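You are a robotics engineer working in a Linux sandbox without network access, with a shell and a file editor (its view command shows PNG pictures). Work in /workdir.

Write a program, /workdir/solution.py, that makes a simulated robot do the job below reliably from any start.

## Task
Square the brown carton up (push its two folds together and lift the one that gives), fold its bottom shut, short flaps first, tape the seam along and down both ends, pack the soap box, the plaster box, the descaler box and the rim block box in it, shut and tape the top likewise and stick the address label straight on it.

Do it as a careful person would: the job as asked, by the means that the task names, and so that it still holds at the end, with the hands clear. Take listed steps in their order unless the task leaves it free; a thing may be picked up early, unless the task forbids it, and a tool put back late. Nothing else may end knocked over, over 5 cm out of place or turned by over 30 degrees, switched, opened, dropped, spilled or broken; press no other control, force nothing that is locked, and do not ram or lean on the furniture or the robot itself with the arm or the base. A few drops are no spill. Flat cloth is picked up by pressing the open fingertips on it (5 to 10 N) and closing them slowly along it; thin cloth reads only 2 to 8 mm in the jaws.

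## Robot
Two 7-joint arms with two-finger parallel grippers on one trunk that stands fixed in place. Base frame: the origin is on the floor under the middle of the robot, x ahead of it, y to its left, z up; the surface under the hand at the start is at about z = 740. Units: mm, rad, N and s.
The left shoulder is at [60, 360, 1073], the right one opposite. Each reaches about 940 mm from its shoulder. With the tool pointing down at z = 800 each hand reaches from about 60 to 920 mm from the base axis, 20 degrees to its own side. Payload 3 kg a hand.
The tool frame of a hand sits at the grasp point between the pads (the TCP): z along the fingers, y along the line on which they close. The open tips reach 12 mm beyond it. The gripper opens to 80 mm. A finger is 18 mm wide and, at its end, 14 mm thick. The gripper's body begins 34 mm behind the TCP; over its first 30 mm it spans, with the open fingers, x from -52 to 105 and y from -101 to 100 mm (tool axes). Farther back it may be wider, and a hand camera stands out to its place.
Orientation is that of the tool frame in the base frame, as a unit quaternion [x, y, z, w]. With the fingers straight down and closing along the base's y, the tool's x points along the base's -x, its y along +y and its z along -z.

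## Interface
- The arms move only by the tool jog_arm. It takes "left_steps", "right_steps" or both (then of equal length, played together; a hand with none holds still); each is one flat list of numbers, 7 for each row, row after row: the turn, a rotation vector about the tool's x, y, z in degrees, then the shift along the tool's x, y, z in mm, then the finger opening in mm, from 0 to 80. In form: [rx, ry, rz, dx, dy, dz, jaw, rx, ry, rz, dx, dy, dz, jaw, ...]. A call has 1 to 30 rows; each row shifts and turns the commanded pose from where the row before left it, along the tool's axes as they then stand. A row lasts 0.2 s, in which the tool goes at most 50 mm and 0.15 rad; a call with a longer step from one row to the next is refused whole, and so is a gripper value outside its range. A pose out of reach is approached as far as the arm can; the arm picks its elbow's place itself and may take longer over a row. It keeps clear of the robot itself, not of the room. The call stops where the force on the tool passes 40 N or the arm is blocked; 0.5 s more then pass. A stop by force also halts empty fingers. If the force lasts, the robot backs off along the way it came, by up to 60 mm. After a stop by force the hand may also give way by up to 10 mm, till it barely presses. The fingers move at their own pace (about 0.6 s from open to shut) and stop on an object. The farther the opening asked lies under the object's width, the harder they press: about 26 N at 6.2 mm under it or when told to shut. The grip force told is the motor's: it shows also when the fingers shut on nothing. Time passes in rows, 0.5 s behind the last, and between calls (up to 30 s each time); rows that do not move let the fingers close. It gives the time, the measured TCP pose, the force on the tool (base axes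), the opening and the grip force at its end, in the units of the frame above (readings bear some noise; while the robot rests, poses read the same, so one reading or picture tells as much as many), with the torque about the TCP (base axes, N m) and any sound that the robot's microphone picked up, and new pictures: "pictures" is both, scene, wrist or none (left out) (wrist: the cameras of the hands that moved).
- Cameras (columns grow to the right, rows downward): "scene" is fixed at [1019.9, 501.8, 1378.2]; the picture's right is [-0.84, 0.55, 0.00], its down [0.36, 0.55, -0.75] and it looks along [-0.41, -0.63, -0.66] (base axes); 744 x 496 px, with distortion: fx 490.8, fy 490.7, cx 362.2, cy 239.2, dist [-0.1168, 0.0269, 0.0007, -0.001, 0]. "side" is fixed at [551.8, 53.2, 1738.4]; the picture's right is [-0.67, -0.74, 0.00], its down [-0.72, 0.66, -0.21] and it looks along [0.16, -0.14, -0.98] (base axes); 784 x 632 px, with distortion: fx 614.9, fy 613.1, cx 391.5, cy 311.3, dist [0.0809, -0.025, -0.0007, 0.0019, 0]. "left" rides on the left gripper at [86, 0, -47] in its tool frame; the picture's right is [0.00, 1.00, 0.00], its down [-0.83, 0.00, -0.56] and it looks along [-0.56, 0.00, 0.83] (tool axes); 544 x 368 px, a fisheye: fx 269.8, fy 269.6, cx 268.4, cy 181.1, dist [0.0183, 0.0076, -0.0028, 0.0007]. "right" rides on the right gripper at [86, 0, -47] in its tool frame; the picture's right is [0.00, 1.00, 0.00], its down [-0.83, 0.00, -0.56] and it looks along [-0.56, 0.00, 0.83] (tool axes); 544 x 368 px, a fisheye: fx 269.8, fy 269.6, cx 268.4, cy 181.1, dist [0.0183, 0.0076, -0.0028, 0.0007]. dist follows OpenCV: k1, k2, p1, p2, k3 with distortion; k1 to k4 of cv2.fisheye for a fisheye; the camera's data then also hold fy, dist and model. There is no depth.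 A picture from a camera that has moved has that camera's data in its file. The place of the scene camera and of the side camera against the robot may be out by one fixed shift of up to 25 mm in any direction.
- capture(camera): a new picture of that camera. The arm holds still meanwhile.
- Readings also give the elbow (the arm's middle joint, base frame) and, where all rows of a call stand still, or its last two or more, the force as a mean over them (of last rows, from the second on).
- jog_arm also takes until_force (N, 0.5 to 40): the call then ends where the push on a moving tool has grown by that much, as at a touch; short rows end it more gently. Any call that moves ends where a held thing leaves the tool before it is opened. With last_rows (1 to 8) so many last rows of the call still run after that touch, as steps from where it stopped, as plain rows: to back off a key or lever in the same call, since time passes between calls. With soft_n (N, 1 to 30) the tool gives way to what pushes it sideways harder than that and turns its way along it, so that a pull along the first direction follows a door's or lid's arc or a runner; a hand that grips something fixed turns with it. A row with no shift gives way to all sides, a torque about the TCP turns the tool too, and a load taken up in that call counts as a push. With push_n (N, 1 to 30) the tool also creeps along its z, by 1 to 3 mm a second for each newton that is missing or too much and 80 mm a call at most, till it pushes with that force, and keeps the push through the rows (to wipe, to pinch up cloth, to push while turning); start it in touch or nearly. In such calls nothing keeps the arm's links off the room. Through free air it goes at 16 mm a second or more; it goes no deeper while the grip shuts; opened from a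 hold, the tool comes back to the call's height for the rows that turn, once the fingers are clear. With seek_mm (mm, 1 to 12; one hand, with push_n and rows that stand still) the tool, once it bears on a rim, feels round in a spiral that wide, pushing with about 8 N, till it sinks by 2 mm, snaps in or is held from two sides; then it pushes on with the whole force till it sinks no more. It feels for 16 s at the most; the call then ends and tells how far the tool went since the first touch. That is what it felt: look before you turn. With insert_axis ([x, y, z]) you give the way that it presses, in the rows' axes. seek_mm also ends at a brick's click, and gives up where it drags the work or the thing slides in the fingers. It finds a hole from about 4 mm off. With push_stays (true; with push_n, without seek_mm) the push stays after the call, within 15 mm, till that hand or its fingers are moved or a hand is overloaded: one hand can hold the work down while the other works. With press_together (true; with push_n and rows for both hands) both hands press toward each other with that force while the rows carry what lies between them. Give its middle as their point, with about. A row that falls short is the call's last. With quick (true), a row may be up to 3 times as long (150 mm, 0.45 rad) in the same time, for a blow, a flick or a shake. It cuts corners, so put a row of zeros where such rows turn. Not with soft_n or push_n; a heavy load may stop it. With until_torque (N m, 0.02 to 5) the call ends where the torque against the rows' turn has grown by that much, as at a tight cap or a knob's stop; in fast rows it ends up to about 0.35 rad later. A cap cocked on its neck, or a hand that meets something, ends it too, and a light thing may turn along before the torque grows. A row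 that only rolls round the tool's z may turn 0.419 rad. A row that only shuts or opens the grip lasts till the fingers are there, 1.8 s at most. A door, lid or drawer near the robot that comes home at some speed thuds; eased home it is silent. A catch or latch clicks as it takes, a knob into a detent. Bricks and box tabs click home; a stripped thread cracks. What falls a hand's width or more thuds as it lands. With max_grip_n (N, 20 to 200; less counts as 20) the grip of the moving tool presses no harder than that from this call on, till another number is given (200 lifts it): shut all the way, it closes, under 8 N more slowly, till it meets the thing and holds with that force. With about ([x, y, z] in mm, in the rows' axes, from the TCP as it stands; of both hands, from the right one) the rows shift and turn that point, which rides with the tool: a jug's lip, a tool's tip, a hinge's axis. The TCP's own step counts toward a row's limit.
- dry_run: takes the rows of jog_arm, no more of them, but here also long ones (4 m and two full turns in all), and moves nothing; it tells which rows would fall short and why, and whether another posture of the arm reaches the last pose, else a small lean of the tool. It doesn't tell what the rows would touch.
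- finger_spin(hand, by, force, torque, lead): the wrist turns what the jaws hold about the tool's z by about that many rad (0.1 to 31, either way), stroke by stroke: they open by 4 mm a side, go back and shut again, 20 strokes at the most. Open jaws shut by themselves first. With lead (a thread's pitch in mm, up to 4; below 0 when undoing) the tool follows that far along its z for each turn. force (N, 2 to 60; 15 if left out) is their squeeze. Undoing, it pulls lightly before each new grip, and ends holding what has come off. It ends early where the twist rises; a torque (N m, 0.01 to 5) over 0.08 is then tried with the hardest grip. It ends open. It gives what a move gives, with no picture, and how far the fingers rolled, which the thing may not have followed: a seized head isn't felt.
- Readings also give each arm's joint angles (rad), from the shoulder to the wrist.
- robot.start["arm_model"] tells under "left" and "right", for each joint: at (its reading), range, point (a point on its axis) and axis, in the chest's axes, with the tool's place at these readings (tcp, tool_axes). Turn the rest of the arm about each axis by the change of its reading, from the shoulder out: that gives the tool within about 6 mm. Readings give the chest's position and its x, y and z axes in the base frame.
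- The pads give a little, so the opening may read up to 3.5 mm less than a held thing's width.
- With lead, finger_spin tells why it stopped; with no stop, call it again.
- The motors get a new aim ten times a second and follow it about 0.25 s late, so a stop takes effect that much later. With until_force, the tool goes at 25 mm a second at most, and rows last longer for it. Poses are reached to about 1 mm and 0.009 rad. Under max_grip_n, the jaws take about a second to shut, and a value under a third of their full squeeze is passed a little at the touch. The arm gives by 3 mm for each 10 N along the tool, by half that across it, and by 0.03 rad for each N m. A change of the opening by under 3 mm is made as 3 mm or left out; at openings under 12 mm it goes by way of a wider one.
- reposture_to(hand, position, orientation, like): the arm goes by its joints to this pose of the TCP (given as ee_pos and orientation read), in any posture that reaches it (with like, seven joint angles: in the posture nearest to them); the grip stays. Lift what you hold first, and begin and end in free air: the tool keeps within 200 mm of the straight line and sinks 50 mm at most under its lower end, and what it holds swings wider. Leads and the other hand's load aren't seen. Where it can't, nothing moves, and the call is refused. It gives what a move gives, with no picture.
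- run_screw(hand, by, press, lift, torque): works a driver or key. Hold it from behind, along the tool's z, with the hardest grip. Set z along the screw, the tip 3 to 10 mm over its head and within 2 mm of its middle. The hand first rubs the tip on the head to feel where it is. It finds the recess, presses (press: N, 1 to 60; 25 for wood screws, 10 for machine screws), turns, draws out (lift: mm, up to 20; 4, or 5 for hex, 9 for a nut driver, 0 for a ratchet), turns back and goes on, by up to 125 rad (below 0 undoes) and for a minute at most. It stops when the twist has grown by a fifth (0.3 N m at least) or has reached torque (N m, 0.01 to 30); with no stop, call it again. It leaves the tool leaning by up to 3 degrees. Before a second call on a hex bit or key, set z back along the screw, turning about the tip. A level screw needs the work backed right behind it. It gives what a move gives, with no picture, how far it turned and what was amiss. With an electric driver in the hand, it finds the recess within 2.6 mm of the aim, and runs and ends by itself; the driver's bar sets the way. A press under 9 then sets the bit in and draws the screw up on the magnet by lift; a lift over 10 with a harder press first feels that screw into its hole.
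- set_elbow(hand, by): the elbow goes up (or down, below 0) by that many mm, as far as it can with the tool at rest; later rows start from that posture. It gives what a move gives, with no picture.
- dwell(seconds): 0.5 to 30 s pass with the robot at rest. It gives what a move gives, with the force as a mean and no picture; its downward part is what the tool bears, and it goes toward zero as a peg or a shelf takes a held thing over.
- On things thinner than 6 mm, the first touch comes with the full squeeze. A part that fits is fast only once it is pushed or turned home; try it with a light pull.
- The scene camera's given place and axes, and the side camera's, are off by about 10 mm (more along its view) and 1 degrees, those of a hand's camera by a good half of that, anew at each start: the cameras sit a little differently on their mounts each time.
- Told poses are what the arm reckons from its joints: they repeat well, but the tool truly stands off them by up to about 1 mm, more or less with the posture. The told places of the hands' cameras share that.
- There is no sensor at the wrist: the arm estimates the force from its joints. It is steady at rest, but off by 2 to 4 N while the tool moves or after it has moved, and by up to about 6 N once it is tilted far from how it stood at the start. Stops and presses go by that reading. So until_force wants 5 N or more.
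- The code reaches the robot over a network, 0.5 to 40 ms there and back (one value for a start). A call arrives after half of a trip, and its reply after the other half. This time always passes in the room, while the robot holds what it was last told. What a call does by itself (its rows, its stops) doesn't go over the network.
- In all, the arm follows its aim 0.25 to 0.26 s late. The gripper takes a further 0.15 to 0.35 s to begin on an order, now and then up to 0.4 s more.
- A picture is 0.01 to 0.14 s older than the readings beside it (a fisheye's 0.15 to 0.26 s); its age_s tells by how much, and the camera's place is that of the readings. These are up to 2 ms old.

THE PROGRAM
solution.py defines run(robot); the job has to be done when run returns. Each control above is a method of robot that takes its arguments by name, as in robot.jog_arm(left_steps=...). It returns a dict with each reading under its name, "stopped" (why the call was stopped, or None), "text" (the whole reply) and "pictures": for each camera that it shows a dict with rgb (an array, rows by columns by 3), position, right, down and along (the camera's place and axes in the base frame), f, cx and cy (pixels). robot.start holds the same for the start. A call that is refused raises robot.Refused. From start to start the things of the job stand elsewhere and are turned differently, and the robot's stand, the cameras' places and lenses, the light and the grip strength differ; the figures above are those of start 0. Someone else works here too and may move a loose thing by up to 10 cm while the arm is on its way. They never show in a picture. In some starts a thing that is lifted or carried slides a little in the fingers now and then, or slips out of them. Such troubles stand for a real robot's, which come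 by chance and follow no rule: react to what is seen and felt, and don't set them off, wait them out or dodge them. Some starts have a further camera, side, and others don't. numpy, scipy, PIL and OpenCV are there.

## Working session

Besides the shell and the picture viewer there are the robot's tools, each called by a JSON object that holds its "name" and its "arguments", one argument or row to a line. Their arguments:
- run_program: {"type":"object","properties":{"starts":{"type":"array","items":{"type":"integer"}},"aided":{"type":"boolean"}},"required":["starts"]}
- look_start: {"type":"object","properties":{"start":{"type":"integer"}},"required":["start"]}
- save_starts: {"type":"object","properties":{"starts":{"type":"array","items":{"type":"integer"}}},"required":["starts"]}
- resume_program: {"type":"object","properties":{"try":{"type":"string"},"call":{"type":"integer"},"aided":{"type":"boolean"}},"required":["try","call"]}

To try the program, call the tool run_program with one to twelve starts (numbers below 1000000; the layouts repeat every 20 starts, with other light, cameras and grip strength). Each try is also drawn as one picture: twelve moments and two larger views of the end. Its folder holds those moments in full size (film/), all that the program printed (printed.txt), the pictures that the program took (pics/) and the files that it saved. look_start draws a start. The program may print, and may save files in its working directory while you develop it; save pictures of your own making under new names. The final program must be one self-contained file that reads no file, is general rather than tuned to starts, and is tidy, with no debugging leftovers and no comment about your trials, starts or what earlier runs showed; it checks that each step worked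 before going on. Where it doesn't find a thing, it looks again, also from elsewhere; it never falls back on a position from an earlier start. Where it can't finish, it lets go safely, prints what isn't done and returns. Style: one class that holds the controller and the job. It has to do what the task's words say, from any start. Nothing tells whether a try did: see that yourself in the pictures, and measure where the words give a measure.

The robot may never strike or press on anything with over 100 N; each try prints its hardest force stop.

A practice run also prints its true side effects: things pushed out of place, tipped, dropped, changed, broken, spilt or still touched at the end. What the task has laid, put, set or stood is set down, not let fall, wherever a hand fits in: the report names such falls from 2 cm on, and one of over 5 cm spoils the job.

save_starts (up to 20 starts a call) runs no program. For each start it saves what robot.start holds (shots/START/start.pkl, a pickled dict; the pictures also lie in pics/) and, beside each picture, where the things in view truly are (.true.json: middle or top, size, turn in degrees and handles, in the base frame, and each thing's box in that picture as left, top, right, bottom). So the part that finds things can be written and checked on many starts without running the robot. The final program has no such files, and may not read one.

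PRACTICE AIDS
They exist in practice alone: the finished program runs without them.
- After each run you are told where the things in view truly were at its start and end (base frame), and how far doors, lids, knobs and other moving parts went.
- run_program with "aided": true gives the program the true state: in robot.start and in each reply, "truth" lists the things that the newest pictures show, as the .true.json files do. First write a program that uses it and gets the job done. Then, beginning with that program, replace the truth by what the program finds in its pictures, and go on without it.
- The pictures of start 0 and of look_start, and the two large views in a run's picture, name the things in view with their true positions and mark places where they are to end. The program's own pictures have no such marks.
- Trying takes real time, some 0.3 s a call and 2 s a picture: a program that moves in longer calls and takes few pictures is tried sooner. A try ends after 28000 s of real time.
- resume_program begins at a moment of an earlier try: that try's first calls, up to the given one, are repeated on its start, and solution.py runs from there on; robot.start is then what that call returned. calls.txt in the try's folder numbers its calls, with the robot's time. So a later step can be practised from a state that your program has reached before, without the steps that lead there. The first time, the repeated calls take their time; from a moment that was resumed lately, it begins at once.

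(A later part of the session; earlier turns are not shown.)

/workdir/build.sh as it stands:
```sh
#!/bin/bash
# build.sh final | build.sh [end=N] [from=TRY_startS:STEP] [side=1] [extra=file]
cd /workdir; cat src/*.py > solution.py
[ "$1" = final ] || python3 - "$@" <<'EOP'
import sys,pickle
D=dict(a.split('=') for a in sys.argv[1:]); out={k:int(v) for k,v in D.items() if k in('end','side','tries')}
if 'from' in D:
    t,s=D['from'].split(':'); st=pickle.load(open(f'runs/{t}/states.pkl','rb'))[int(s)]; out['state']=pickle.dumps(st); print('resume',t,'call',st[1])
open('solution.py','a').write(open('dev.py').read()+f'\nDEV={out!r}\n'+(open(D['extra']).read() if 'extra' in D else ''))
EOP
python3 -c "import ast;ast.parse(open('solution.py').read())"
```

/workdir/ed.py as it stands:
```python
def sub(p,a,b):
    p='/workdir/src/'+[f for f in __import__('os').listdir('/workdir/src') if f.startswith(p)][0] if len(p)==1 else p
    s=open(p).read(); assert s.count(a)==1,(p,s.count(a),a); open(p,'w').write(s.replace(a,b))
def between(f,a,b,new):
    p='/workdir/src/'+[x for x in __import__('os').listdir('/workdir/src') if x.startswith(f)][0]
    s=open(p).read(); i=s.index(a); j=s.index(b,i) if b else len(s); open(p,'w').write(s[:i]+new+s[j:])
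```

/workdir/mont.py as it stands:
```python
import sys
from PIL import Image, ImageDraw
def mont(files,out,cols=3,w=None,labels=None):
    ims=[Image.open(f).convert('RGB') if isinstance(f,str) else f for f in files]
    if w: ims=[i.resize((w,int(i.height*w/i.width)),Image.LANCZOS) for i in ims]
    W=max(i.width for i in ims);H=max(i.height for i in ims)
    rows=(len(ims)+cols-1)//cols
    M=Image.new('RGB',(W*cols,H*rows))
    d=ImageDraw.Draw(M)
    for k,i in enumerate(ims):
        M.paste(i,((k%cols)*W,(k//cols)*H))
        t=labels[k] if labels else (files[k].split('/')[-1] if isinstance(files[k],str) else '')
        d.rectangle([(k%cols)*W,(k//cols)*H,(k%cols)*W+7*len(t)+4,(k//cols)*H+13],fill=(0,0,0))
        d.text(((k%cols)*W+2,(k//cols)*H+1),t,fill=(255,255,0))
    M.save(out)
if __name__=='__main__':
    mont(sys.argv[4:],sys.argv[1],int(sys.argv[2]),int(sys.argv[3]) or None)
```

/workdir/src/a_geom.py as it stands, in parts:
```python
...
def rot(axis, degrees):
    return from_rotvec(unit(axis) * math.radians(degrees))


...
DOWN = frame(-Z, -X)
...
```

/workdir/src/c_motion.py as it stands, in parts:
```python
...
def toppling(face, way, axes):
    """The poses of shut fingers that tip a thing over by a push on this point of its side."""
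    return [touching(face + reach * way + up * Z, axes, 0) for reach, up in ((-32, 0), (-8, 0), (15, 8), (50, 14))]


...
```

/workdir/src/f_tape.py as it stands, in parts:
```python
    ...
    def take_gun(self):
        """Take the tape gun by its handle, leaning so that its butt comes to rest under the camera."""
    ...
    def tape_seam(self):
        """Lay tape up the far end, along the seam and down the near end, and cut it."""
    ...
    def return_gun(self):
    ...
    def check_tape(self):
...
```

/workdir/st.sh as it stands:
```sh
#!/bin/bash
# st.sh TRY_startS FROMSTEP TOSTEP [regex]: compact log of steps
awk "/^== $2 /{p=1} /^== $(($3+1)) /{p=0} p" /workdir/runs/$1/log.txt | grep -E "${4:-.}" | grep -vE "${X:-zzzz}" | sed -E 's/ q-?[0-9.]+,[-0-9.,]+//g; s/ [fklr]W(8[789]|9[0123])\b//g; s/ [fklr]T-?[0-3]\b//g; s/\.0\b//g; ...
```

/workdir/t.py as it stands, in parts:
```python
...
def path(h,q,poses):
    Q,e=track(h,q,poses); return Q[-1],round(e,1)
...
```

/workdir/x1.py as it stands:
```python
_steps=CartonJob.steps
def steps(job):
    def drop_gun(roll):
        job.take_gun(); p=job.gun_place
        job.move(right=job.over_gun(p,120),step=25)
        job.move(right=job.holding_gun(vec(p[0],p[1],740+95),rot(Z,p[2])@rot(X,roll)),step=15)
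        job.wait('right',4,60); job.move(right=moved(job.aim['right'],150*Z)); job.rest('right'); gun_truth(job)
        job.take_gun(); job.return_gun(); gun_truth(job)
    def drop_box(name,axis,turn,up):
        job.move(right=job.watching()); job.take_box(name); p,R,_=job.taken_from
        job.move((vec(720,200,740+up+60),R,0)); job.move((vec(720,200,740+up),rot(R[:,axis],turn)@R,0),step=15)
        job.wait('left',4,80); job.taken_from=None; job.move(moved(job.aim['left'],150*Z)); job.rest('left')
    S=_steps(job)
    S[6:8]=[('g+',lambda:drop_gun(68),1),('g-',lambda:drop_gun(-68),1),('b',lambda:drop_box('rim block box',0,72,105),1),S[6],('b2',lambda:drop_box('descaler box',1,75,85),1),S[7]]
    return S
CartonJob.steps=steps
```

```bash
cd /workdir && X='find_gun:|look_round|shut:|rest:' ./st.sh 080_start8 6 11 | sed -E 's/ [fklr][BT]-?[0-9]+//g; s/ h-?[0-9]+ c=.*//' | cut -c1-170 | head -50
```

```text
== 6 g+
169 take_gun |r 748,-605,845 F-0,0,1 w60
170 take_gun |r 748,-605,843 F-0,0,0 w60
  FIT7 take_gun red or orange 704.9,-612.2,9.6 q0.72 red tape gun=789,-583,769/9 
171 take_gun |r 747,-605,765 F-1,0,0 w44
174 take_gun |r 746,-606,914 F1,0,-4 w22
175 take_gun |r 689,-520,1009 F-0,-0,-4 w22
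  NOTE gun in tool: centre -43.9,16.8,7.1 handle 46,-0.1,-16.9 pitch 14.9 yaw 9 tilt 0
177 drop_gun |r 742,-608,885 F-0,-0,-4 w22
178 drop_gun |r 740,-606,836 F1,0,-4 w22 ! right hand out of reach, approached as far as the arm can: row 10 (row 10: the arm is stretched; short by 3 mm and 0.07 rad) fB
179 drop_gun |r 740,-605,836 F0,0,1 w60
180 drop_gun |r 740,-604,985 F0,0,1 w60
188 take_gun |r 741,-590,842 F-1,0,1 w60
189 take_gun |r 741,-590,841 F-1,1,0 w60
  FIT14 take_gun red or orange 698.3,-587.2,-3.8 q0.74 red tape gun=787,-578,769/-4 
190 take_gun |r 742,-591,766 F-0,-1,2 w44
193 take_gun |r 741,-591,916 F0,-1,-5 w22
194 take_gun |r 690,-521,1010 F0,-0,-5 w22
  NOTE gun in tool: centre -43.9,16.9,8.6 handle 45.8,0.3,-16.4 pitch 15.6 yaw -4 tilt 0
196 return_gun |r 743,-609,791 F0,-1,-4 w22
197 return_gun |r 743,-610,766 F-0,0,-4 w22
198 return_gun |r 743,-610,767 F-0,-0,0 w44
199 return_gun |r 744,-609,917 F-0,-1,-1 w44
== done; resume step 7 at call 202
== 7 g-
207 take_gun |r 743,-606,842 F-0,-0,1 w60
208 take_gun |r 743,-607,842 F-1,-0,1 w60
  FIT21 take_gun red or orange 700,-615.1,10 q0.74 red tape gun=784,-585,769/10 
209 take_gun |r 743,-607,766 F0,-0,1 w44
212 take_gun |r 742,-608,916 F-0,0,-5 w22
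213 take_gun |r 690,-522,1009 F1,0,-5 w22
  NOTE gun in tool: centre -43.8,17.3,8.5 handle 46.1,-0.2,-16.4 pitch 15.5 yaw 10 tilt 0
215 drop_gun |r 742,-608,885 F-2,1,-4 w22 h-19
216 drop_gun |r 743,-612,833 F1,-2,-5 w22
217 drop_gun |r 743,-611,833 F-0,-2,-1 w60
218 drop_gun |r 742,-612,981 F1,-0,-7 w61
  NOTE gun in tool: centre -170.2,-157.2,271 handle -104.4,-223.5,287.9 pitch -14.4 yaw 45 tilt 90
226 stroke |r 753,-514,901 F-1,0,0 w0
227 stroke |r 753,-514,837 F-0,2,-1 w0
228 stroke |r 810,-572,851 F-2,1,-0 w0
229 stroke |r 811,-573,1070 F0,-0,0 w0 h-19
234 stroke |r 779,-534,901 F-1,1,0 w0
235 stroke |r 778,-534,837 F-0,-0,1 w0
236 stroke |r 833,-595,851 F-0,1,0 w0
237 stroke |r 832,-595,1070 F-1,0,-1 w0 h-19
242 take_gun |r 815,-719,862 F-1,0,-1 w60 ! right hand out of reach, approached as far as the arm can: row 7 (row 7: the arm is stretched; short by 7 mm and 0.017 rad) fB
243 take_gun |r 815,-720,861 F-0,1,-1 w60 ! right hand out of reach, approached as far as the arm can: row 1 (row 1: the arm is stretched; short by 22 mm and 0.035 rad) f
  NOTE TROUBLE a pose was out of reach
244 withdraw |l 600,90,1081 F-1,2,-2 w80 h-19
245 withdraw |r 809,-720,976 F-1,0,1 w60 ! right hand out of reach, approached as far as the arm can: row 9 (row 9: the arm is stretched; short by 8 mm and 0 rad) lB
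```

```bash
cd /workdir && ls runs/080_start8/pics | grep right.png | tr '\n' ' '; grep -E "\[(22[2-5]|23[0-3])\]" runs/080_start8/log.txt | cut -c1-60 | head -3; P=runs/080_start8/pics; python3 mont.py /tmp/m.png 3 450 $(ls $P/*_right.png | tail -7 | sed -n '2p;4p;6p')
```

```text
202_right.png 205_right.png 207_right.png 209_right.png 225_right.png 227_right.png 229_right.png 244_right.png 246_right.png 248_right.png 263_right.png 265_right.png 271_right.png 273_right.png 280_right.png 282_right.png [222] 463s find_gun:947 |r 600,-479,1010 F-0,0,1 w80 q-0.5,0
[223] 464s find_gun:948 |r 600,-480,1010 F-0,-0,-1 w80 q-0.5
[224] 466s find_gun:947 |r 661,-560,991 F-0,0,-0 w80 q-0.6,0
```

View /tmp/m.png

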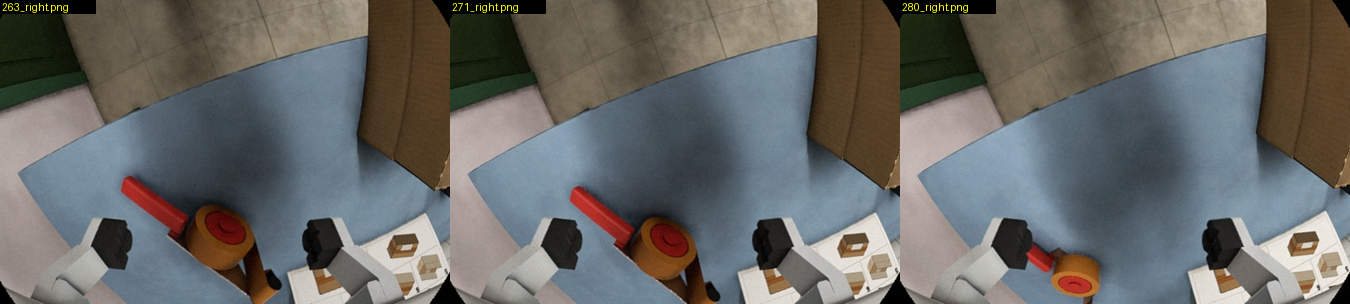

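```bash
cd /workdir && cat > /tmp/e.py <<'E'
import sys; sys.path.insert(0,'/workdir')
from ed import sub,between
between('f','''        """Tape the seam unless that is done''',"        self.check_tape()\n\n    # ---",'''        if not self.taped:
            self.take_gun()
            self.tape_seam()
            self.return_gun()
''')
sub('f','''        self.check_tape()

    # ---''','''        self.check_tape()

    def tidy_gun(self):
        """Put the tape gun back in its place if it slipped from the fingers on its way there."""
        if self.gun_place is not None:
            self.take_gun()
            self.return_gun()

    # ---''')
sub('z',"('stick the label on', self.lay_label, 1)]","('stick the label on', self.lay_label, 1),\n                ('put the tape gun back', self.tidy_gun, 3)]")
sub('c',"def toppling(face, way, axes):","def toppling(face, way, axes, far):")
sub('c',"(15, 8), (50, 14))","(15, 8), (far, 12))")
sub('f',"rot(Y, -30) @ DOWN))","rot(Y, -30) @ DOWN, 66))")
sub('g',"toppling(face, way, axes)","toppling(face, way, axes, 45)")
E
python3 /tmp/e.py; sed -i "s/('g+',lambda:drop_gun(68),1),('g-',lambda:drop_gun(-68),1),/('g+',lambda:drop_gun(84),1),/; s/job.move(right=job.over_gun(p,120),step=25)/p=p-vec(40,0,0); job.move(right=job.over_gun(p,120),step=25)/; s/740+95)/740+100)/" x1.py; ./build.sh from=078_start8:6 end=11 extra=x1.py
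```

```text
resume 078_start8 call 164
```

{"name": "resume_program", "arguments": {
  "try": "078_start8",
  "call": 164,
  "aided": true
}}

```text
start 8: the program ran to its end; ended at 462 s after 49 calls; force stops 0; side effects: none; picture: runs/081_start8/film.png
truly, at the start (base frame, mm): brown carton middle [760.0, -165.0, 742.0], turned -90.0 degrees; soap box middle [770.0, 40.0, 755.0], turned -87.0 degrees; brown carton inside top [715.0, -165.0, 828.0], turned -90.0 degrees; plaster box middle [770.0, 165.0, 753.0], turned -94.0 degrees; descaler box middle [675.0, 40.0, 757.0], turned -92.0 degrees; rim block box middle [675.0, 165.0, 756.0], turned -85.0 degrees; address label middle [895.0, 70.0, 815.0], turned -90.0 degrees; brown carton back bottom flap middle [666.0, -335.0, 752.0], turned to 0.0 degrees (shut 90.0, open 0.0); brown carton right bottom flap middle [670.0, -370.0, 745.0], turned to -0.0 degrees (shut 90.0, open 0.0); brown carton back wall middle [760.0, -335.0, 752.0], turned to 178.0 degrees (shut 90.0, open 0.0); brown carton front bottom flap middle [666.0, -165.0, 742.0], turned to 0.0 degrees (shut 90.0, open 0.0); brown carton right wall middle [760.0, -370.0, 745.0], turned to 2.0 degrees (shut 90.0, open 0.0); brown carton left bottom flap middle [670.0, -130.0, 749.0], turned to 0.0 degrees (shut 90.0, open 0.0); brown carton left wall middle [760.0, -130.0, 749.0], turned to 2.0 degrees (shut 90.0, open 0.0); label feeder middle [921.0, 70.0, 777.0], turned -90.0 degrees; brown carton back top flap middle [854.0, -335.0, 752.0], turned to 0.0 degrees (shut 90.0, open 0.0)
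truly, at the end (base frame, mm): brown carton middle [659.0, -62.0, 792.0], turned -19.0 degrees; soap box middle [770.0, 40.0, 755.0], turned -87.0 degrees; brown carton inside top [631.0, -144.0, 748.0], turned -19.0 degrees; plaster box middle [770.0, 165.0, 753.0], turned -94.0 degrees; descaler box middle [675.0, 40.0, 757.0], turned -92.0 degrees; rim block box middle [675.0, 165.0, 756.0], turned -85.0 degrees; address label middle [895.0, 70.0, 815.0], turned -90.0 degrees; brown carton front top flap middle [659.0, -62.0, 886.0], turned to 0.1 degrees (shut 90.0, open 0.0); brown carton back top flap middle [607.0, -228.0, 886.0], turned to 0.1 degrees (shut 90.0, open 0.0); brown carton left top flap middle [518.0, -105.0, 882.0], turned to 0.0 degrees (shut 90.0, open 0.0); brown carton back wall middle [607.0, -228.0, 792.0], turned to 91.7 degrees (shut 90.0, open 0.0); brown carton right top flap middle [748.0, -184.0, 882.0], turned to 1.2 degrees (shut 90.0, open 0.0); red tape gun middle [752.0, -386.0, 769.0], turned 54.0 degrees; brown carton left wall middle [518.0, -105.0, 792.0], turned to 88.3 degrees (shut 90.0, open 0.0); brown carton front bottom flap middle [645.0, -103.0, 742.0], turned to 90.2 degrees (shut 90.0, open 0.0); brown carton left bottom flap middle [559.0, -118.0, 746.0], turned to 89.9 degrees (shut 90.0, open 0.0)
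truly, parts that move: brown carton back bottom flap turns from 90 (shut) to 0 (open) degrees: 0 at the start, 0 to 90.2 on the way, 90.2 at the end; brown carton right bottom flap turns from 90 (shut) to 0 (open) degrees: -0 at the start, -0 to 90 on the way, 90 at the end; brown carton back wall turns from 90 (shut) to 0 (open) degrees: 178 at the start, 91.7 to 178 on the way, 91.7 at the end; brown carton front bottom flap turns from 90 (shut) to 0 (open) degrees: 0 at the start, 0 to 90.2 on the way, 90.2 at the end; brown carton right wall turns from 90 (shut) to 0 (open) degrees: 2 at the start, 2 to 88.3 on the way, 88.3 at the end; brown carton left bottom flap turns from 90 (shut) to 0 (open) degrees: 0 at the start, 0 to 89.9 on the way, 89.9 at the end; brown carton left wall turns from 90 (shut) to 0 (open) degrees: 2 at the start, 2 to 88.3 on the way, 88.3 at the end; brown carton back top flap turns from 90 (shut) to 0 (open) degrees: 0 at the start, 0 to 0.1 on the way, 0.1 at the end
Trouble: the tape gun does not lie flat
```

```bash
cd /workdir && X='find_gun:|look_round|shut:|rest:' ./st.sh 081_start8 6 11 | sed -E 's/ [fklr][BT]-?[0-9]+//g; s/ h-?[0-9]+ c=.*//' | cut -c1-130 | sed -n '8,30p'; P=runs/081_start8/pics; python3 mont.py /tmp/m.png 3 450 $(ls $P/*_right.png | tail -6 | sed -n '1p;3p;5p')
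```

```text
  NOTE gun in tool: centre -44.7,17.3,8.6 handle 46.1,0.4,-15.8 pitch 15 yaw 9 tilt 0
177 drop_gun |r 702,-608,886 F-1,0,-4 w22
178 drop_gun |r 700,-604,840 F-0,1,-4 w22
179 drop_gun |r 700,-604,840 F1,0,-2 w60
180 drop_gun |r 700,-605,990 F-0,-1,-1 w60
188 stroke |r 862,-648,909 F-0,1,-1 w0
189 stroke |r 861,-648,845 F0,-0,0 w0
190 stroke |r 876,-551,857 F1,-2,-1 w0
191 stroke |r 877,-552,1076 F0,-1,-1 w0
196 stroke |r 889,-564,910 F-0,-0,-1 w0
197 stroke |r 889,-564,846 F-0,1,-0 w0
198 stroke |r 863,-469,857 F-1,-0,-0 w0
199 stroke |r 863,-470,1077 F-0,0,-1 w0
204 stroke |r 879,-478,911 F-1,1,-0 w0
205 stroke |r 877,-478,845 F0,1,0 w0
206 stroke |r 815,-403,857 F0,-0,2 w0
207 stroke |r 815,-403,1077 F1,-0,-1 w0
  NOTE TROUBLE the tape gun does not lie flat
208 withdraw |l 560,0,1060 F-2,1,-1 w80
209 withdraw |r 807,-409,1094 F-0,1,-2 w0
210 withdraw |l 560,0,1060 F-2,1,-1 w80 |r 807,-409,1094 F-0,1,-2 w0
FAILED gave up
```

View /tmp/m.png

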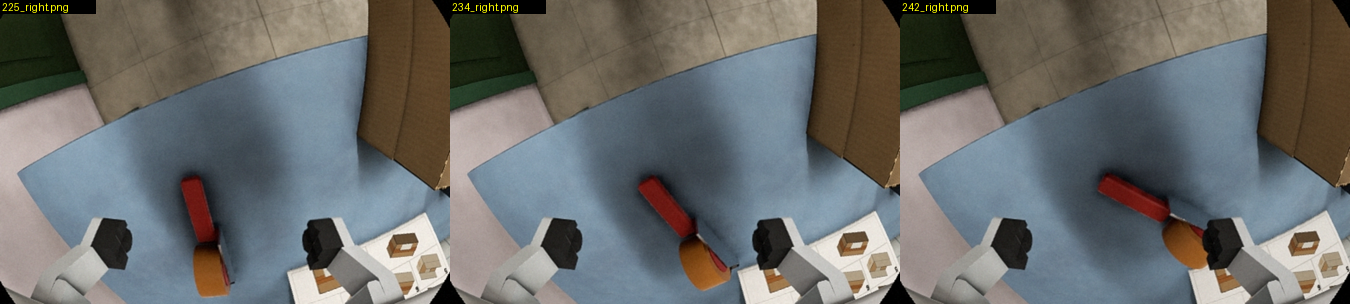

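```bash
cd /workdir; wc -l src/*.py dev.py x1.py; cat src/a_geom.py src/c_motion.py
```

```text
  138 src/a_geom.py
  343 src/b_vision.py
  188 src/c_motion.py
  152 src/d_square.py
  117 src/e_flaps.py
  272 src/f_tape.py
  190 src/g_pack.py
   58 src/h_label.py
   65 src/z_run.py
   69 dev.py
   16 x1.py
 1608 total
"""Erect, tape, pack and label a carton with two arms, seeing through the hand cameras.

Lengths are in mm and angles in degrees.  A pose is (position, rotation matrix, jaw opening).
"""
import math
import re
from contextlib import suppress
from functools import partial
from itertools import combinations, product
from types import SimpleNamespace

import cv2
import numpy as np
from scipy.ndimage import gaussian_filter1d
from scipy.optimize import least_squares
from scipy.spatial.transform import Rotation

X, Y, Z = np.eye(3)
HANDS = ('left', 'right')


def vec(*values):
    return np.array(values, float)


def sin(degrees):
    return math.sin(math.radians(degrees))


def cos(degrees):
    return math.cos(math.radians(degrees))


def norm(v):
    return float(np.linalg.norm(v))


def unit(v):
    return v / np.linalg.norm(v, axis=-1, keepdims=True)


def wrap(degrees, period=360):
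    return (degrees + period / 2) % period - period / 2


def from_rotvec(v):
    return cv2.Rodrigues(np.asarray(v, float))[0]


def to_rotvec(matrix):
    return Rotation.from_matrix(matrix).as_rotvec()


def rot(axis, degrees):
    return from_rotvec(unit(axis) * math.radians(degrees))


def frame(z, x):
    """The rotation with this z axis whose x axis is nearest to x."""
    z = unit(z)
    x = unit(x - z * (x @ z))
    return np.column_stack([x, np.cross(z, x), z])


def moved(pose, shift):
    return (pose[0] + shift, *pose[1:])


DOWN = frame(-Z, -X)


# ---------------------------------------------------------------- hand cameras

def project(view, points):
    """Pixels of points of the room in a fisheye view; those far off its axis land outside."""
    c = (points - view.origin) @ view.axes
    radius = np.hypot(c[..., 0], c[..., 1]) + 1e-9
    t = np.arctan2(radius, c[..., 2])
    t2, k = t * t, view.dist
    bent = np.where(t < 1.4, t * (1 + t2 * (k[0] + t2 * (k[1] + t2 * (k[2] + t2 * k[3])))), 9.0)
    return c[..., :2] * (bent / radius)[..., None] * view.focal + view.centre


def camera_rays(view, pixels):
    """Unit rays through pixels, in the camera's own axes."""
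    xy = (pixels - view.centre) / view.focal
    bent = np.linalg.norm(xy, axis=-1, keepdims=True) + 1e-9
    t, k = bent, view.dist
    for _ in range(6):
        t2 = t * t
        t = bent / (1 + t2 * (k[0] + t2 * (k[1] + t2 * (k[2] + t2 * k[3]))))
    return np.concatenate([xy / bent * np.sin(t), np.cos(t)], axis=-1)


def at_height(view, pixels, z):
    rays = camera_rays(view, pixels) @ view.axes.T
    return view.origin + rays * (z - view.origin[2]) / rays[..., 2:]


def remount(view, mount):
    """Place a view by its told pose and the error of its camera's mount (turn, then shift)."""
    origin, axes = view.told
    view.origin = origin + axes @ mount[3:]
    view.axes = axes @ from_rotvec(np.radians(mount[:3]))


def make_view(picture, tool, mount):
    u, _, vt = np.linalg.svd(np.column_stack([picture['right'], picture['down'], picture['along']]))
    view = SimpleNamespace(
        told=(vec(*picture['position']), u @ vt), tool=tool, rgb=np.ascontiguousarray(picture['rgb']),
        focal=vec(picture['f'], picture['fy']), centre=vec(picture['cx'], picture['cy']), dist=picture['dist'])
    remount(view, mount)
    view.free = free_pixels(view)
    return view


def free_pixels(view):
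    """Mask of the pixels that show neither the camera's own hand nor the rim of its lens."""
    height, width = view.rgb.shape[:2]
    grid = np.stack(np.meshgrid(np.arange(width), np.arange(height)), axis=-1)
    mask = (np.linalg.norm(grid - view.centre, axis=-1) < 1.08 * view.focal[0]).astype(np.uint8)
    position, axes, jaw = view.tool
    half = jaw / 2
    parts = [((-35, 35), (-105, 105), (-60, -30))]
    for side in (-1, 1):
        parts.append(((-13, 13), (side * (half - 4), side * (half + 19)), (-14, 16)))
        parts.append(((-15, 15), (side * (half + 2), side * (half + 31)), (-40, -6)))
    for part in parts:
        corners = np.array(list(product(part[0], np.linspace(*part[1], 7), part[2])))
        pixels = np.clip(project(view, position + corners @ axes.T), -2000, 2000)
        if part is parts[0]:
            pixels = pixels[corners[:, 2] > -40]
            outline = np.vstack([pixels[7:], [[width * 2, height * 2], [-width, height * 2]]])
            cv2.fillPoly(mask, [outline.astype(np.int32)], 0)
        else:
            cv2.fillConvexPoly(mask, cv2.convexHull(pixels.astype(np.int32)), 0)
    mask[:2] = mask[-2:] = mask[:, :2] = mask[:, -2:] = 0
    return mask


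def touching(point, axes, jaw, corner=0.0):
    """The pose that brings the finger tips, at this offset along the tool's x, to a point."""
    return point - axes @ vec(corner, 0, TIP), axes, jaw


def pressing(point, axes):
    """The pose that brings the lowest edge of the shut fingers to a point."""
    return touching(point - axes @ (vec(9, 14, 0) * np.sign(np.round(-axes[2], 1))), axes, 0)


def looking(x, y, z, yaw=0, pitch=0, roll=0):
    return vec(x, y, z), rot(Z, yaw) @ rot(Y, -pitch) @ rot(X, roll) @ DOWN, 80


def toppling(face, way, axes, far):
    """The poses of shut fingers that tip a thing over by a push on this point of its side."""
    return [touching(face + reach * way + up * Z, axes, 0) for reach, up in ((-32, 0), (-8, 0), (15, 8), (far, 12))]


def riding_flaps(half, rest, last):
    """Shift, height and opening of a hand whose fingers take two opposite flaps down without sliding.

    The flaps' folds are at -half and half, and they stand at the angles rest.
    """
    tracks = []
    for start in rest:
        radius = min(FLAP - 1, (half - 40 + BOARD * cos(start)) / sin(start))
        angles = np.radians(np.linspace(90, min(start, 89), 20))
        tracks.append((radius * np.cos(angles) + BOARD * np.sin(angles), radius * np.sin(angles) - BOARD * np.cos(angles)))
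    top = max(heights[-1] for heights, _ in tracks)
    for height in np.linspace(top + 12, last, int(top / 4) + 5):
        first, second = (np.interp(height + 2, *track) for track in tracks)
        yield (first - second) / 2, height, float(np.clip(2 * half - first - second, 22, 80))


TIP = 12
LEFT_SHOULDER, REACH = vec(60, 360), 785
LEANING = [rot(Z, yaw) @ rot(Y, -lean) @ turn
           for turn in (frame(-Z, Y), DOWN) for lean in (15, 25) for yaw in (0, -25, 25)]
HOME = {'left': vec(600, 90, 320), 'right': vec(600, -420, 320)}
POSTURE = {'left': (0.35, 0.2, 0.15, 1.9, 0, 1, 0.5), 'right': (-0.05, 0.2, -0.05, 1.9, 0, 1, -0.1)}


class CartonJob:
    """The two arms, their cameras and the steps of the job; a step that fails raises RuntimeError."""

    def __init__(self, robot):
        self.robot = robot
        self.reply = robot.start
        self.aim = {hand: self.pose(hand) for hand in HANDS}
        self.mount = {hand: np.zeros(6) for hand in HANDS}
        self.ground = {}
        self.heard = []
        self.table = 740.0
        self.lying = None
        self.carton = None
        self.rim = None
        self.lower_flaps = 0
        self.gun_place = None
        self.gun_hold = None
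        self.taped = False
        self.label = None
        self.taken_from = None
        self.packed = {}

    # ------------------------------------------------------------ moving

    def pose(self, hand):
        axes = Rotation.from_quat(self.reply[hand + '_orientation']).as_matrix()
        return vec(*self.reply[hand + '_ee_pos']), axes, float(np.clip(self.reply[hand + '_gripper_width'], 0, 80))

    def force(self, hand):
        return vec(*self.reply[hand + '_ft_force'])

    def move(self, left=None, right=None, step=40, turn=7.5, **options):
        """Take the hands through poses together, by at most step and turn a row.

        What a pose leaves out stays as it is.  Tells whether the end was reached; only a move with
        until_force may stop early.
        """
        routes = {hand: route if isinstance(route, list) else [route]
                  for hand, route in zip(HANDS, (left, right)) if route is not None}
        paths = {hand: [self.aim[hand]] for hand in routes}
        for leg in range(max(map(len, routes.values()))):
            legs = {}
            for hand, route in routes.items():
                start, given = paths[hand][-1], route[min(leg, len(route) - 1)]
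                end = [old if new is None else new for old, new in zip(start, (*given, None, None, None))]
                legs[hand] = start, end[0] - start[0], to_rotvec(start[1].T @ end[1]), end[2]
            count = math.ceil(max(max(norm(shift) / step, math.degrees(norm(twist)) / turn, 1)
                                  for _, shift, twist, _ in legs.values()) - 1e-6)
            for hand, (start, shift, twist, jaw) in legs.items():
                paths[hand] += [(start[0] + part * shift, start[1] @ from_rotvec(part * twist), jaw)
                                for part in np.arange(1, count + 1) / count]
        rows = len(next(iter(paths.values()))) - 1
        return all(self.play({hand: path[first:first + 31] for hand, path in paths.items()}, options)
                   for first in range(0, rows, 30))

    def play(self, paths, options):
        steps = {}
        for hand, path in paths.items():
            rows = [np.r_[np.degrees(to_rotvec(a[1].T @ b[1])), a[1].T @ (b[0] - a[0]), b[2]]
                    for a, b in zip(path, path[1:])]
            steps[hand + '_steps'] = np.concatenate(rows).tolist()
        self.reply = self.robot.jog_arm(**steps, **options)
        text, stopped = self.reply['text'], self.reply['stopped']
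        self.heard += [line for line in text.splitlines() if line.startswith('heard')]
        short = re.search(r'out of reach.*?row (\d+).*?short by ([\d.]+) mm and ([\d.]+) rad', text)
        for hand, path in paths.items():
            self.aim[hand] = (*self.pose(hand)[:2], path[-1][2]) if short or stopped else path[-1]
        if stopped and 'until_force' not in options:
            raise RuntimeError(stopped)
        if short and (float(short[2]) > 10 or float(short[3]) > 0.08):
            raise RuntimeError('a pose was out of reach')
        left_over = {hand: path[int(short[1]) + 1:] for hand, path in paths.items()} if short and not stopped else {}
        return self.move(**left_over, **options) if any(left_over.values()) else not stopped

    def wait(self, hand, rows, jaw=None, **options):
        self.move(**{hand: [(None, None, jaw)] * rows}, **options)

    def shut(self, hand, width, newtons):
        """Shut a hand gently on a thing of this width, and tell whether that is then between the fingers."""
        self.wait(hand, 3, width + 5, max_grip_n=newtons)
        if not self.move(**{hand: [(None, None, 0)] * 5}, until_force=40):
            self.wait(hand, 5, 0)
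        return abs(self.pose(hand)[2] - width + 1) < 5

    def holds(self, hand):
        return self.aim[hand][2] == 0 and self.pose(hand)[2] > 10

    def trim(self, *hands):
        """In free air: let the next move make up for how far these hands stand off their aim."""
        for hand in hands:
            (position, axes, _), (aimed, aimed_axes, jaw) = self.pose(hand), self.aim[hand]
            twist = from_rotvec(0.7 * to_rotvec(aimed_axes.T @ axes))
            self.aim[hand] = aimed + 0.8 * (position - aimed), aimed_axes @ twist, jaw

    def stroke(self, hand, path):
        """Come down carefully on the first of these poses, go through the others and rise again."""
        self.move(**{hand: [moved(path[0], 200 * Z)] * 5 + [moved(path[0], 65 * Z)]}, max_grip_n=200)
        self.trim(hand)
        if not self.move(**{hand: path[0]}, step=5, until_force=10):
            raise RuntimeError('the fingers meet something on their way down')
        self.move(**{hand: path[1:]}, step=5)
        self.move(**{hand: [moved(path[-1], 20 * Z), moved(path[-1], 220 * Z)]})

    def rest(self, *hands):
        """Bring hands, which must have a free way, to their places over the table, with the elbows up."""
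        poses = {hand: (HOME[hand] + self.table * Z, DOWN, 80) for hand in hands}
        self.move(**poses)
        for hand, (position, axes, _) in poses.items():
            if np.abs(vec(*self.reply[hand + '_joint angles']) - POSTURE[hand]).max() > 0.4:
                self.reply = self.robot.reposture_to(hand=hand, position=position.tolist(), like=list(POSTURE[hand]),
                                                     orientation=Rotation.from_matrix(axes).as_quat().tolist())
                self.aim[hand] = (*self.pose(hand)[:2], 80)
        self.trim(*hands)

    # ------------------------------------------------------------ seeing

    def look(self, *hands):
        self.move(**{hand: self.aim[hand] for hand in hands}, pictures='wrist')
        views = [make_view(self.reply['pictures'][hand], self.pose(hand), self.mount[hand]) for hand in hands]
        for hand, view in zip(hands, views):
            if hand in self.ground:
                develop(view, self.ground[hand])
        return views

    def survey(self):
        """Look over the table from all sides, which tells how the cameras sit and how they show colours."""
        self.rest(*HANDS)
        views = {hand: [] for hand in HANDS}
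        for left, right in (((560, 120, 1000, 0, 0), (560, -400, 1000, 0, 0)),
                            ((640, 260, 980, -55, -5), (660, -200, 980, -55, -5)),
                            ((700, 130, 1010, 0, -28), (700, -400, 1010, 0, -28)),
                            ((640, 20, 980, 50, 0), (640, -560, 980, 55, 0)),
                            ((640, 100, 900, 0, 22), (660, -400, 900, 0, 22)),
                            ((600, 100, 960, -20, 0, -25), (620, -420, 960, 20, 0, 25))):
            self.move(looking(*left), looking(*right))
            for hand, view in zip(HANDS, self.look(*HANDS)):
                views[hand].append(view)
        for hand in HANDS:
            self.mount[hand], agreeing = find_mount(views[hand])
            if agreeing < 60:
                raise RuntimeError('the pictures of the %s hand do not agree' % hand)
            self.ground[hand] = table_colour(views[hand], self.table)
        self.rest(*HANDS)
```

```bash
cd /workdir; cat src/f_tape.py
```

```text
    # ------------------------------------------------------------ taping

    def find_gun(self):
        """Where the tape gun lies; if it has fallen on an edge, it is tipped flat again first."""
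        for _ in range(3):
            views = []
            for place in ((600, -480, self.table + 270, -20, -10), (660, -560, self.table + 250, 20, -10)):
                self.move(right=looking(*place))
                views += self.look('right')
            found = []
            for (height, turn), back in product(GUN_STANCES, (0, 180)):
                model = resting_gun(self.table, height, turn)
                guess = spot(views, 'red', (128, 24), self.table + height + 11, (560, 1000, -800, -380))
                if guess is None:
                    raise RuntimeError('the tape gun is not to be seen')
                place, _ = fit(model, guess - (0, 0, back), (12, 12, 8), views, GUN_COLOUR)
                found.append((judge(model, place, views, GUN_COLOUR)[0], place, model(place)[1]))
            _, place, (_, roll, axes) = max(found, key=lambda entry: entry[0])
            if axes[2, 2] > 0.5:
                return place
            self.stroke('right', toppling(roll + 24 * axes[:, 2] + 36 * Z, -axes[:, 2],
                                          rot(Z, place[2]) @ rot(Y, -30) @ DOWN, 66))
        raise RuntimeError('the tape gun does not lie flat')

    def holding_gun(self, position, axes, jaw=0):
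        """The right hand's pose that has the tape gun here."""
        offset, turn = self.gun_hold
        return position - axes @ turn.T @ offset, axes @ turn.T, jaw

    def over_gun(self, place, up, jaw=0):
        return self.holding_gun(vec(*place[:2], self.table + GUN_HEIGHT + up), rot(Z, place[2]), jaw)

    def take_gun(self):
        """Take the tape gun by its handle, leaning so that its butt comes to rest under the camera."""
        self.gun_hold = GUN_HAND.T @ -GUN_GRASP, GUN_HAND.T
        place = self.find_gun()
        self.move(right=self.over_gun(place, 75, 60))
        self.trim('right')
        close, share = fit(resting_gun(self.table, *GUN_STANCES[0]), place, (8, 8, 3), self.look('right'), GUN_COLOUR)
        if share < 0.5 or norm((close - place) * (0.5, 1, 1)) > 6:
            raise RuntimeError('the tape gun is no longer there')
        self.move(right=[self.over_gun(place, 45, 44), self.over_gun(place, 0, 44)], step=15, max_grip_n=200)
        if self.gun_place is None:
            self.gun_place = place
        if not self.shut('right', 23, 200):
            raise RuntimeError('the tape gun is not between the fingers')
        self.move(right=self.over_gun(place, 150), step=15)
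        self.move(right=(vec(690, -520, self.table + 270),), step=15)
        gun_truth(self)

    def rolling(self, x, z, tilt, side=0):
        """The right hand's pose that has the gun's roller here on the carton, its handle raised by tilt."""
        centre, along, left = self.place()
        axes = frame(-left, cos(tilt) * along - sin(tilt) * Z)
        return self.holding_gun(centre + x * along + side * left + z * Z - axes @ ROLLER, axes)

    def roll(self, *path, step=4):
        """Take the roller through these places, and tell what was heard meanwhile."""
        self.heard = []
        self.move(right=[self.rolling(*point) for point in path], step=step, turn=3 if step < 10 else 5)
        return ' '.join(self.heard)

    def measure_gun(self):
        """Hold the gun over the seam and see from the near end how it lies in the fingers."""
        def held(p):
            axes = tool_axes @ turn @ from_rotvec(np.radians(p[3:]))
            return position + axes @ (turn.T @ offset + p[:3]), axes

        centre, along, left = self.place()
        self.roll((100, 110, 80, -130), (140, 95, 80), step=25)
        self.move((centre - 110 * along + 190 * Z, rot(left, -50) @ frame(-Z, -along), 80))
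        views = self.look('left')
        (position, tool_axes, _), (offset, turn) = self.pose('right'), self.gun_hold
        found, share = fit(lambda p: gun_parts(*held(p)), np.zeros(6), (12, 1, 6, 1, 7, 2), views, GUN_COLOUR)
        if share < 0.5:
            raise RuntimeError('the tape gun is not in the hand as it should be')
        origin, axes = held(found)
        self.gun_hold = tool_axes.T @ (origin - position), tool_axes.T @ axes
        gun_truth(self)
        return views

    def bear_down(self, idle):
        """Press the left fingers on the flaps until these are shut and the carton cannot slide."""
        for _ in range(3):
            position, axes, _ = self.pose('left')
            high = (position + axes @ vec(9, 0, TIP))[2] - self.rim - 2.2
            force = self.force('left')[2] - idle
            deeper = max(1.3 * high, (19 - force) / 2)
            if deeper < 1 or force > 27:
                return
            self.move(moved(self.aim['left'], -min(deeper, 6) * Z), step=3)

    def hold_flaps(self, views):
        """Press both long flaps shut near the carton's near end, with a left finger on each."""
        def pose(shift, up, jaw, lean=15):
            centre, along, left = self.place()
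            return touching(centre - 70 * along + shift * left + up * Z, rot(left, -lean) @ frame(-Z, -along), jaw, 9)

        self.move(pose(0, 130, 80))
        self.trim('left')
        self.locate(views + self.look('left'), 12, (12, 0, 12, 0))
        idle = self.force('left')[2]
        self.move([pose(*point) for point in riding_flaps(WIDTH / 2, self.carton[[4, 6]], -3)], step=8)
        self.bear_down(idle)
        self.carton[4:] = 90
        self.locate(self.look('left'), 8, (3, 0, 3, 0), 0.3)
        position, axes, jaw = self.aim['left']
        tips, tilted = position + axes @ vec(9, 0, TIP), rot(axes[:, 1], -15) @ axes
        self.move(touching(tips, tilted, jaw, 9), turn=3)

    def dab(self, end, heights, tilt):
        """Press the roller on an end wall at these heights, briskly because the gun slowly gives way."""
        heard = ''
        for z in heights:
            clear = (150 * end, z, tilt)
            for depth in (117, 111):
                heard += self.roll(clear, clear, *[(end * depth, z, tilt)] * 3, clear, step=45)
                if 'rip' in heard:
                    break
            if end < 0 and z < -30 and 'snap' in heard:
                return

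    def feel_top(self, x, tilt):
        """Let the roller down on the seam, and allow for how far the gun has crept out of the fingers."""
        self.roll((150, 45, 90), (x, 45, tilt), step=10)
        idle = self.force('right')[2]
        self.move(right=self.rolling(x, 0, tilt), step=2, until_force=8)
        self.wait('right', 2)
        pressing = self.force('right')[2] - idle
        creep = self.pose('right')[0][2] + pressing / 2.5 - self.rolling(x, BOARD + 12, tilt)[0][2]
        self.note('creep', creep, pressing)
        offset, turn = self.gun_hold
        self.gun_hold = offset + creep * turn[:, 0], turn

    def tape_seam(self):
        """Lay tape up the far end, along the seam and down the near end, and cut it."""
        def holder(x, y, up):
            return touching(centre + x * along + y * left + up * Z, rot(along, -45) @ frame(-Z, left), 80, 9)

        self.hold_flaps(self.measure_gun())
        centre, along, left = self.place()
        self.roll((160, 60, 90), (160, -46, 100), step=25)
        self.trim('right')
        self.roll((150, -46, 98), step=10)
        self.dab(1, (-46, -37, -26, -8), 98)
        self.feel_top(107, 80)
        self.roll((107, 9, 80), (-5, 8, 80), step=6)

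        # The flaps are held by tape now, so the left hand makes way and only keeps the carton still.
        self.move(moved(self.aim['left'], 25 * Z), step=5)
        self.move([moved(self.aim['left'], 35 * Z - 40 * along + 30 * left),
                   (centre - 120 * along + 170 * left + 90 * Z, rot(along, -30) @ frame(-Z, left - along), 80),
                   holder(-30, 80, 45), holder(-30, 48, 15)])
        self.trim('left')
        idle = self.force('left')[2]
        self.move(holder(-30, 48, -5), step=3)
        self.bear_down(idle)
        self.roll((-60, 4, 62), (-112, -2, 46), (-124, 0, 44), step=6)
        self.roll((-135, 25, 40), (-162, 25, 32), (-162, -8, 25), step=10)
        self.dab(-1, (-8, -20, -29, -37, -45), 25)
        self.roll((-150, -40, 25), (-126, -40, 25))
        for tilt in (35, 45, 55):
            if 'snap' in self.roll((-126, -40, tilt)):
                break
        self.roll((-160, -40, 50), (-190, -20, 55), step=8)
        self.taped = True
        self.roll((-170, 100, 70, -60), (-120, 110, 80, -200), step=25)
        self.move(moved(self.aim['left'], 80 * Z))
        gun_truth(self)

    def return_gun(self):
        place = self.gun_place
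        self.move(right=[(vec(690, -520, self.table + 310), *self.over_gun(place, 0)[1:]),
                         self.over_gun(place, 100), self.over_gun(place, 25)], step=25, turn=5)
        self.move(right=self.over_gun(place, 0), step=4)
        self.wait('right', 3, 44)
        self.gun_place = None
        self.move(right=self.over_gun(place, 150, 44), step=25)
        self.rest(*HANDS)

    def bare_length(self, views):
        """How much of the tape's way, along the seam and down both ends, has the hue of the card beside it."""
        centre, along, left = self.place()
        ways = [(end * along, centre + end * (LENGTH / 2 + BOARD) * along - np.outer(range(12, 48, 2), Z))
                for end in (1, -1)] + [(Z, centre + BOARD * Z + np.outer(range(-108, 109, 2), along))]
        across = np.outer((-14, -10, -6, 6, 10, 14, -52, -46, -40, 40, 46, 52), left)
        bare = 0
        for normal, points in ways:
            contrast = np.zeros(len(points))
            for view in views:
                pixels = project(view, points[:, None] + across)
                hues = lookup(view.colours, pixels)[..., :2]
                change = np.linalg.norm(np.median(hues[:, :6], axis=1) - np.median(hues[:, 6:], axis=1), axis=1)
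                shown = lookup(view.free, pixels).all(axis=1) & ((view.origin - points) @ normal > 0)
                contrast = np.maximum(contrast, shown * change)
            self.note('contrast', 100 * contrast[::1 if len(points) < 30 else 8])
            bare += 2 * int((contrast < 0.07).sum())
        return bare

    def check_tape(self):
        centre, along, left = self.place()
        self.move((centre - 150 * along + 20 * left + 90 * Z, rot(left, -10) @ frame(-Z, -along), 80))
        views = self.look('left')
        self.rest('left')
        self.move(right=[(centre + 60 * along - 200 * left + 150 * Z, frame(-Z, -left), 80),
                         (centre + 130 * along - 90 * left + 110 * Z, rot(along, 10) @ frame(-Z, along - left), 80)])
        views += self.look('right')
        self.move(right=(centre + 60 * along - 200 * left + 150 * Z, frame(-Z, -left), 80))
        self.rest('right')
        self.locate(views, 15, (0, 0, 0, 0))
        self.taped = self.bare_length(views) <= 4
        if not self.taped:
            raise RuntimeError('the tape does not cover the seam and both ends')

    def tape(self):
        if not self.taped:
            self.take_gun()
            self.tape_seam()
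            self.return_gun()
        self.check_tape()

    def tidy_gun(self):
        """Put the tape gun back in its place if it slipped from the fingers on its way there."""
        if self.gun_place is not None:
            self.take_gun()
            self.return_gun()

    # ------------------------------------------------------------ turning the carton over

    def quarter_turn(self, start, heading, end, last_heading, leans):
        """Take the carton between the hands at start, tip it away from the robot and set it down at end."""
        def clamp(point, axes, depth):
            along, left, _ = axes.T
            return [touching(point + side * (88.5 - depth) * left,
                             frame(sin(lean) * along - side * cos(lean) * left, -along), 50, 9 if lean else 0)
                    for side, lean in zip((1, -1), leans)]

        def carried(part):
            point = start + part * (end - start)
            point[2] = self.table + 16 + (end[2] - self.table) * sin(90 * part) + (start[2] - self.table) * cos(90 * part)
            return clamp(point, rot(Z, heading + part * (last_heading - heading)) @ rot(Y, 90 * part), 5)

        first, last = rot(Z, heading), rot(Z, last_heading) @ rot(Y, 90)
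        if self.aim['left'][1][2, 2] < -0.9:
            self.move_both([clamp(start + 120 * Z, first, -70), clamp(start + 20 * Z, first, -30)], step=25)
        self.move(*clamp(start, first, -12), step=25)
        self.trim(*HANDS)
        self.move(*clamp(start, first, 5), step=3)
        self.note('clamp', (self.force('left') - self.force('right')) @ first[:, 1])
        if (self.force('left') - self.force('right')) @ first[:, 1] < 8:
            raise RuntimeError('the carton is not between the hands')
        self.move_both([carried(part) for part in np.linspace(0, 1, 10)], step=20, turn=6)
        self.move(*clamp(end, last, 5), step=4)
        self.move(*clamp(end, last, -25), step=6)

    def turn_over(self):
        """Stand the carton on its taped bottom, by two quarter turns."""
        centre, along, _ = self.place()
        table = self.table
        self.quarter_turn(vec(*centre[:2], table + 143) - 50 * along, self.carton[2], vec(645, -165, table + 173.5), 0,
                          (20, 0))
        goal, heading = vec(636, -146, table + 85), -19
        self.quarter_turn(vec(606.5, -165, table + 150), 0, goal + 26.5 * rot(Z, heading) @ X, heading, (20, 10))
        out = rot(Z, heading) @ Y
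        self.move(moved(self.aim['left'], 35 * out + 180 * Z), moved(self.aim['right'], -35 * out + 180 * Z))
        self.rim, self.lower_flaps = table + HEIGHT + 1, 90
        self.carton = vec(*goal[:2], heading, 90, 0, 0, 0, 0)
        self.rest(*HANDS)
        self.review()
        if self.carton[4:].max() > 25:
            raise RuntimeError('the carton does not stand open')
```

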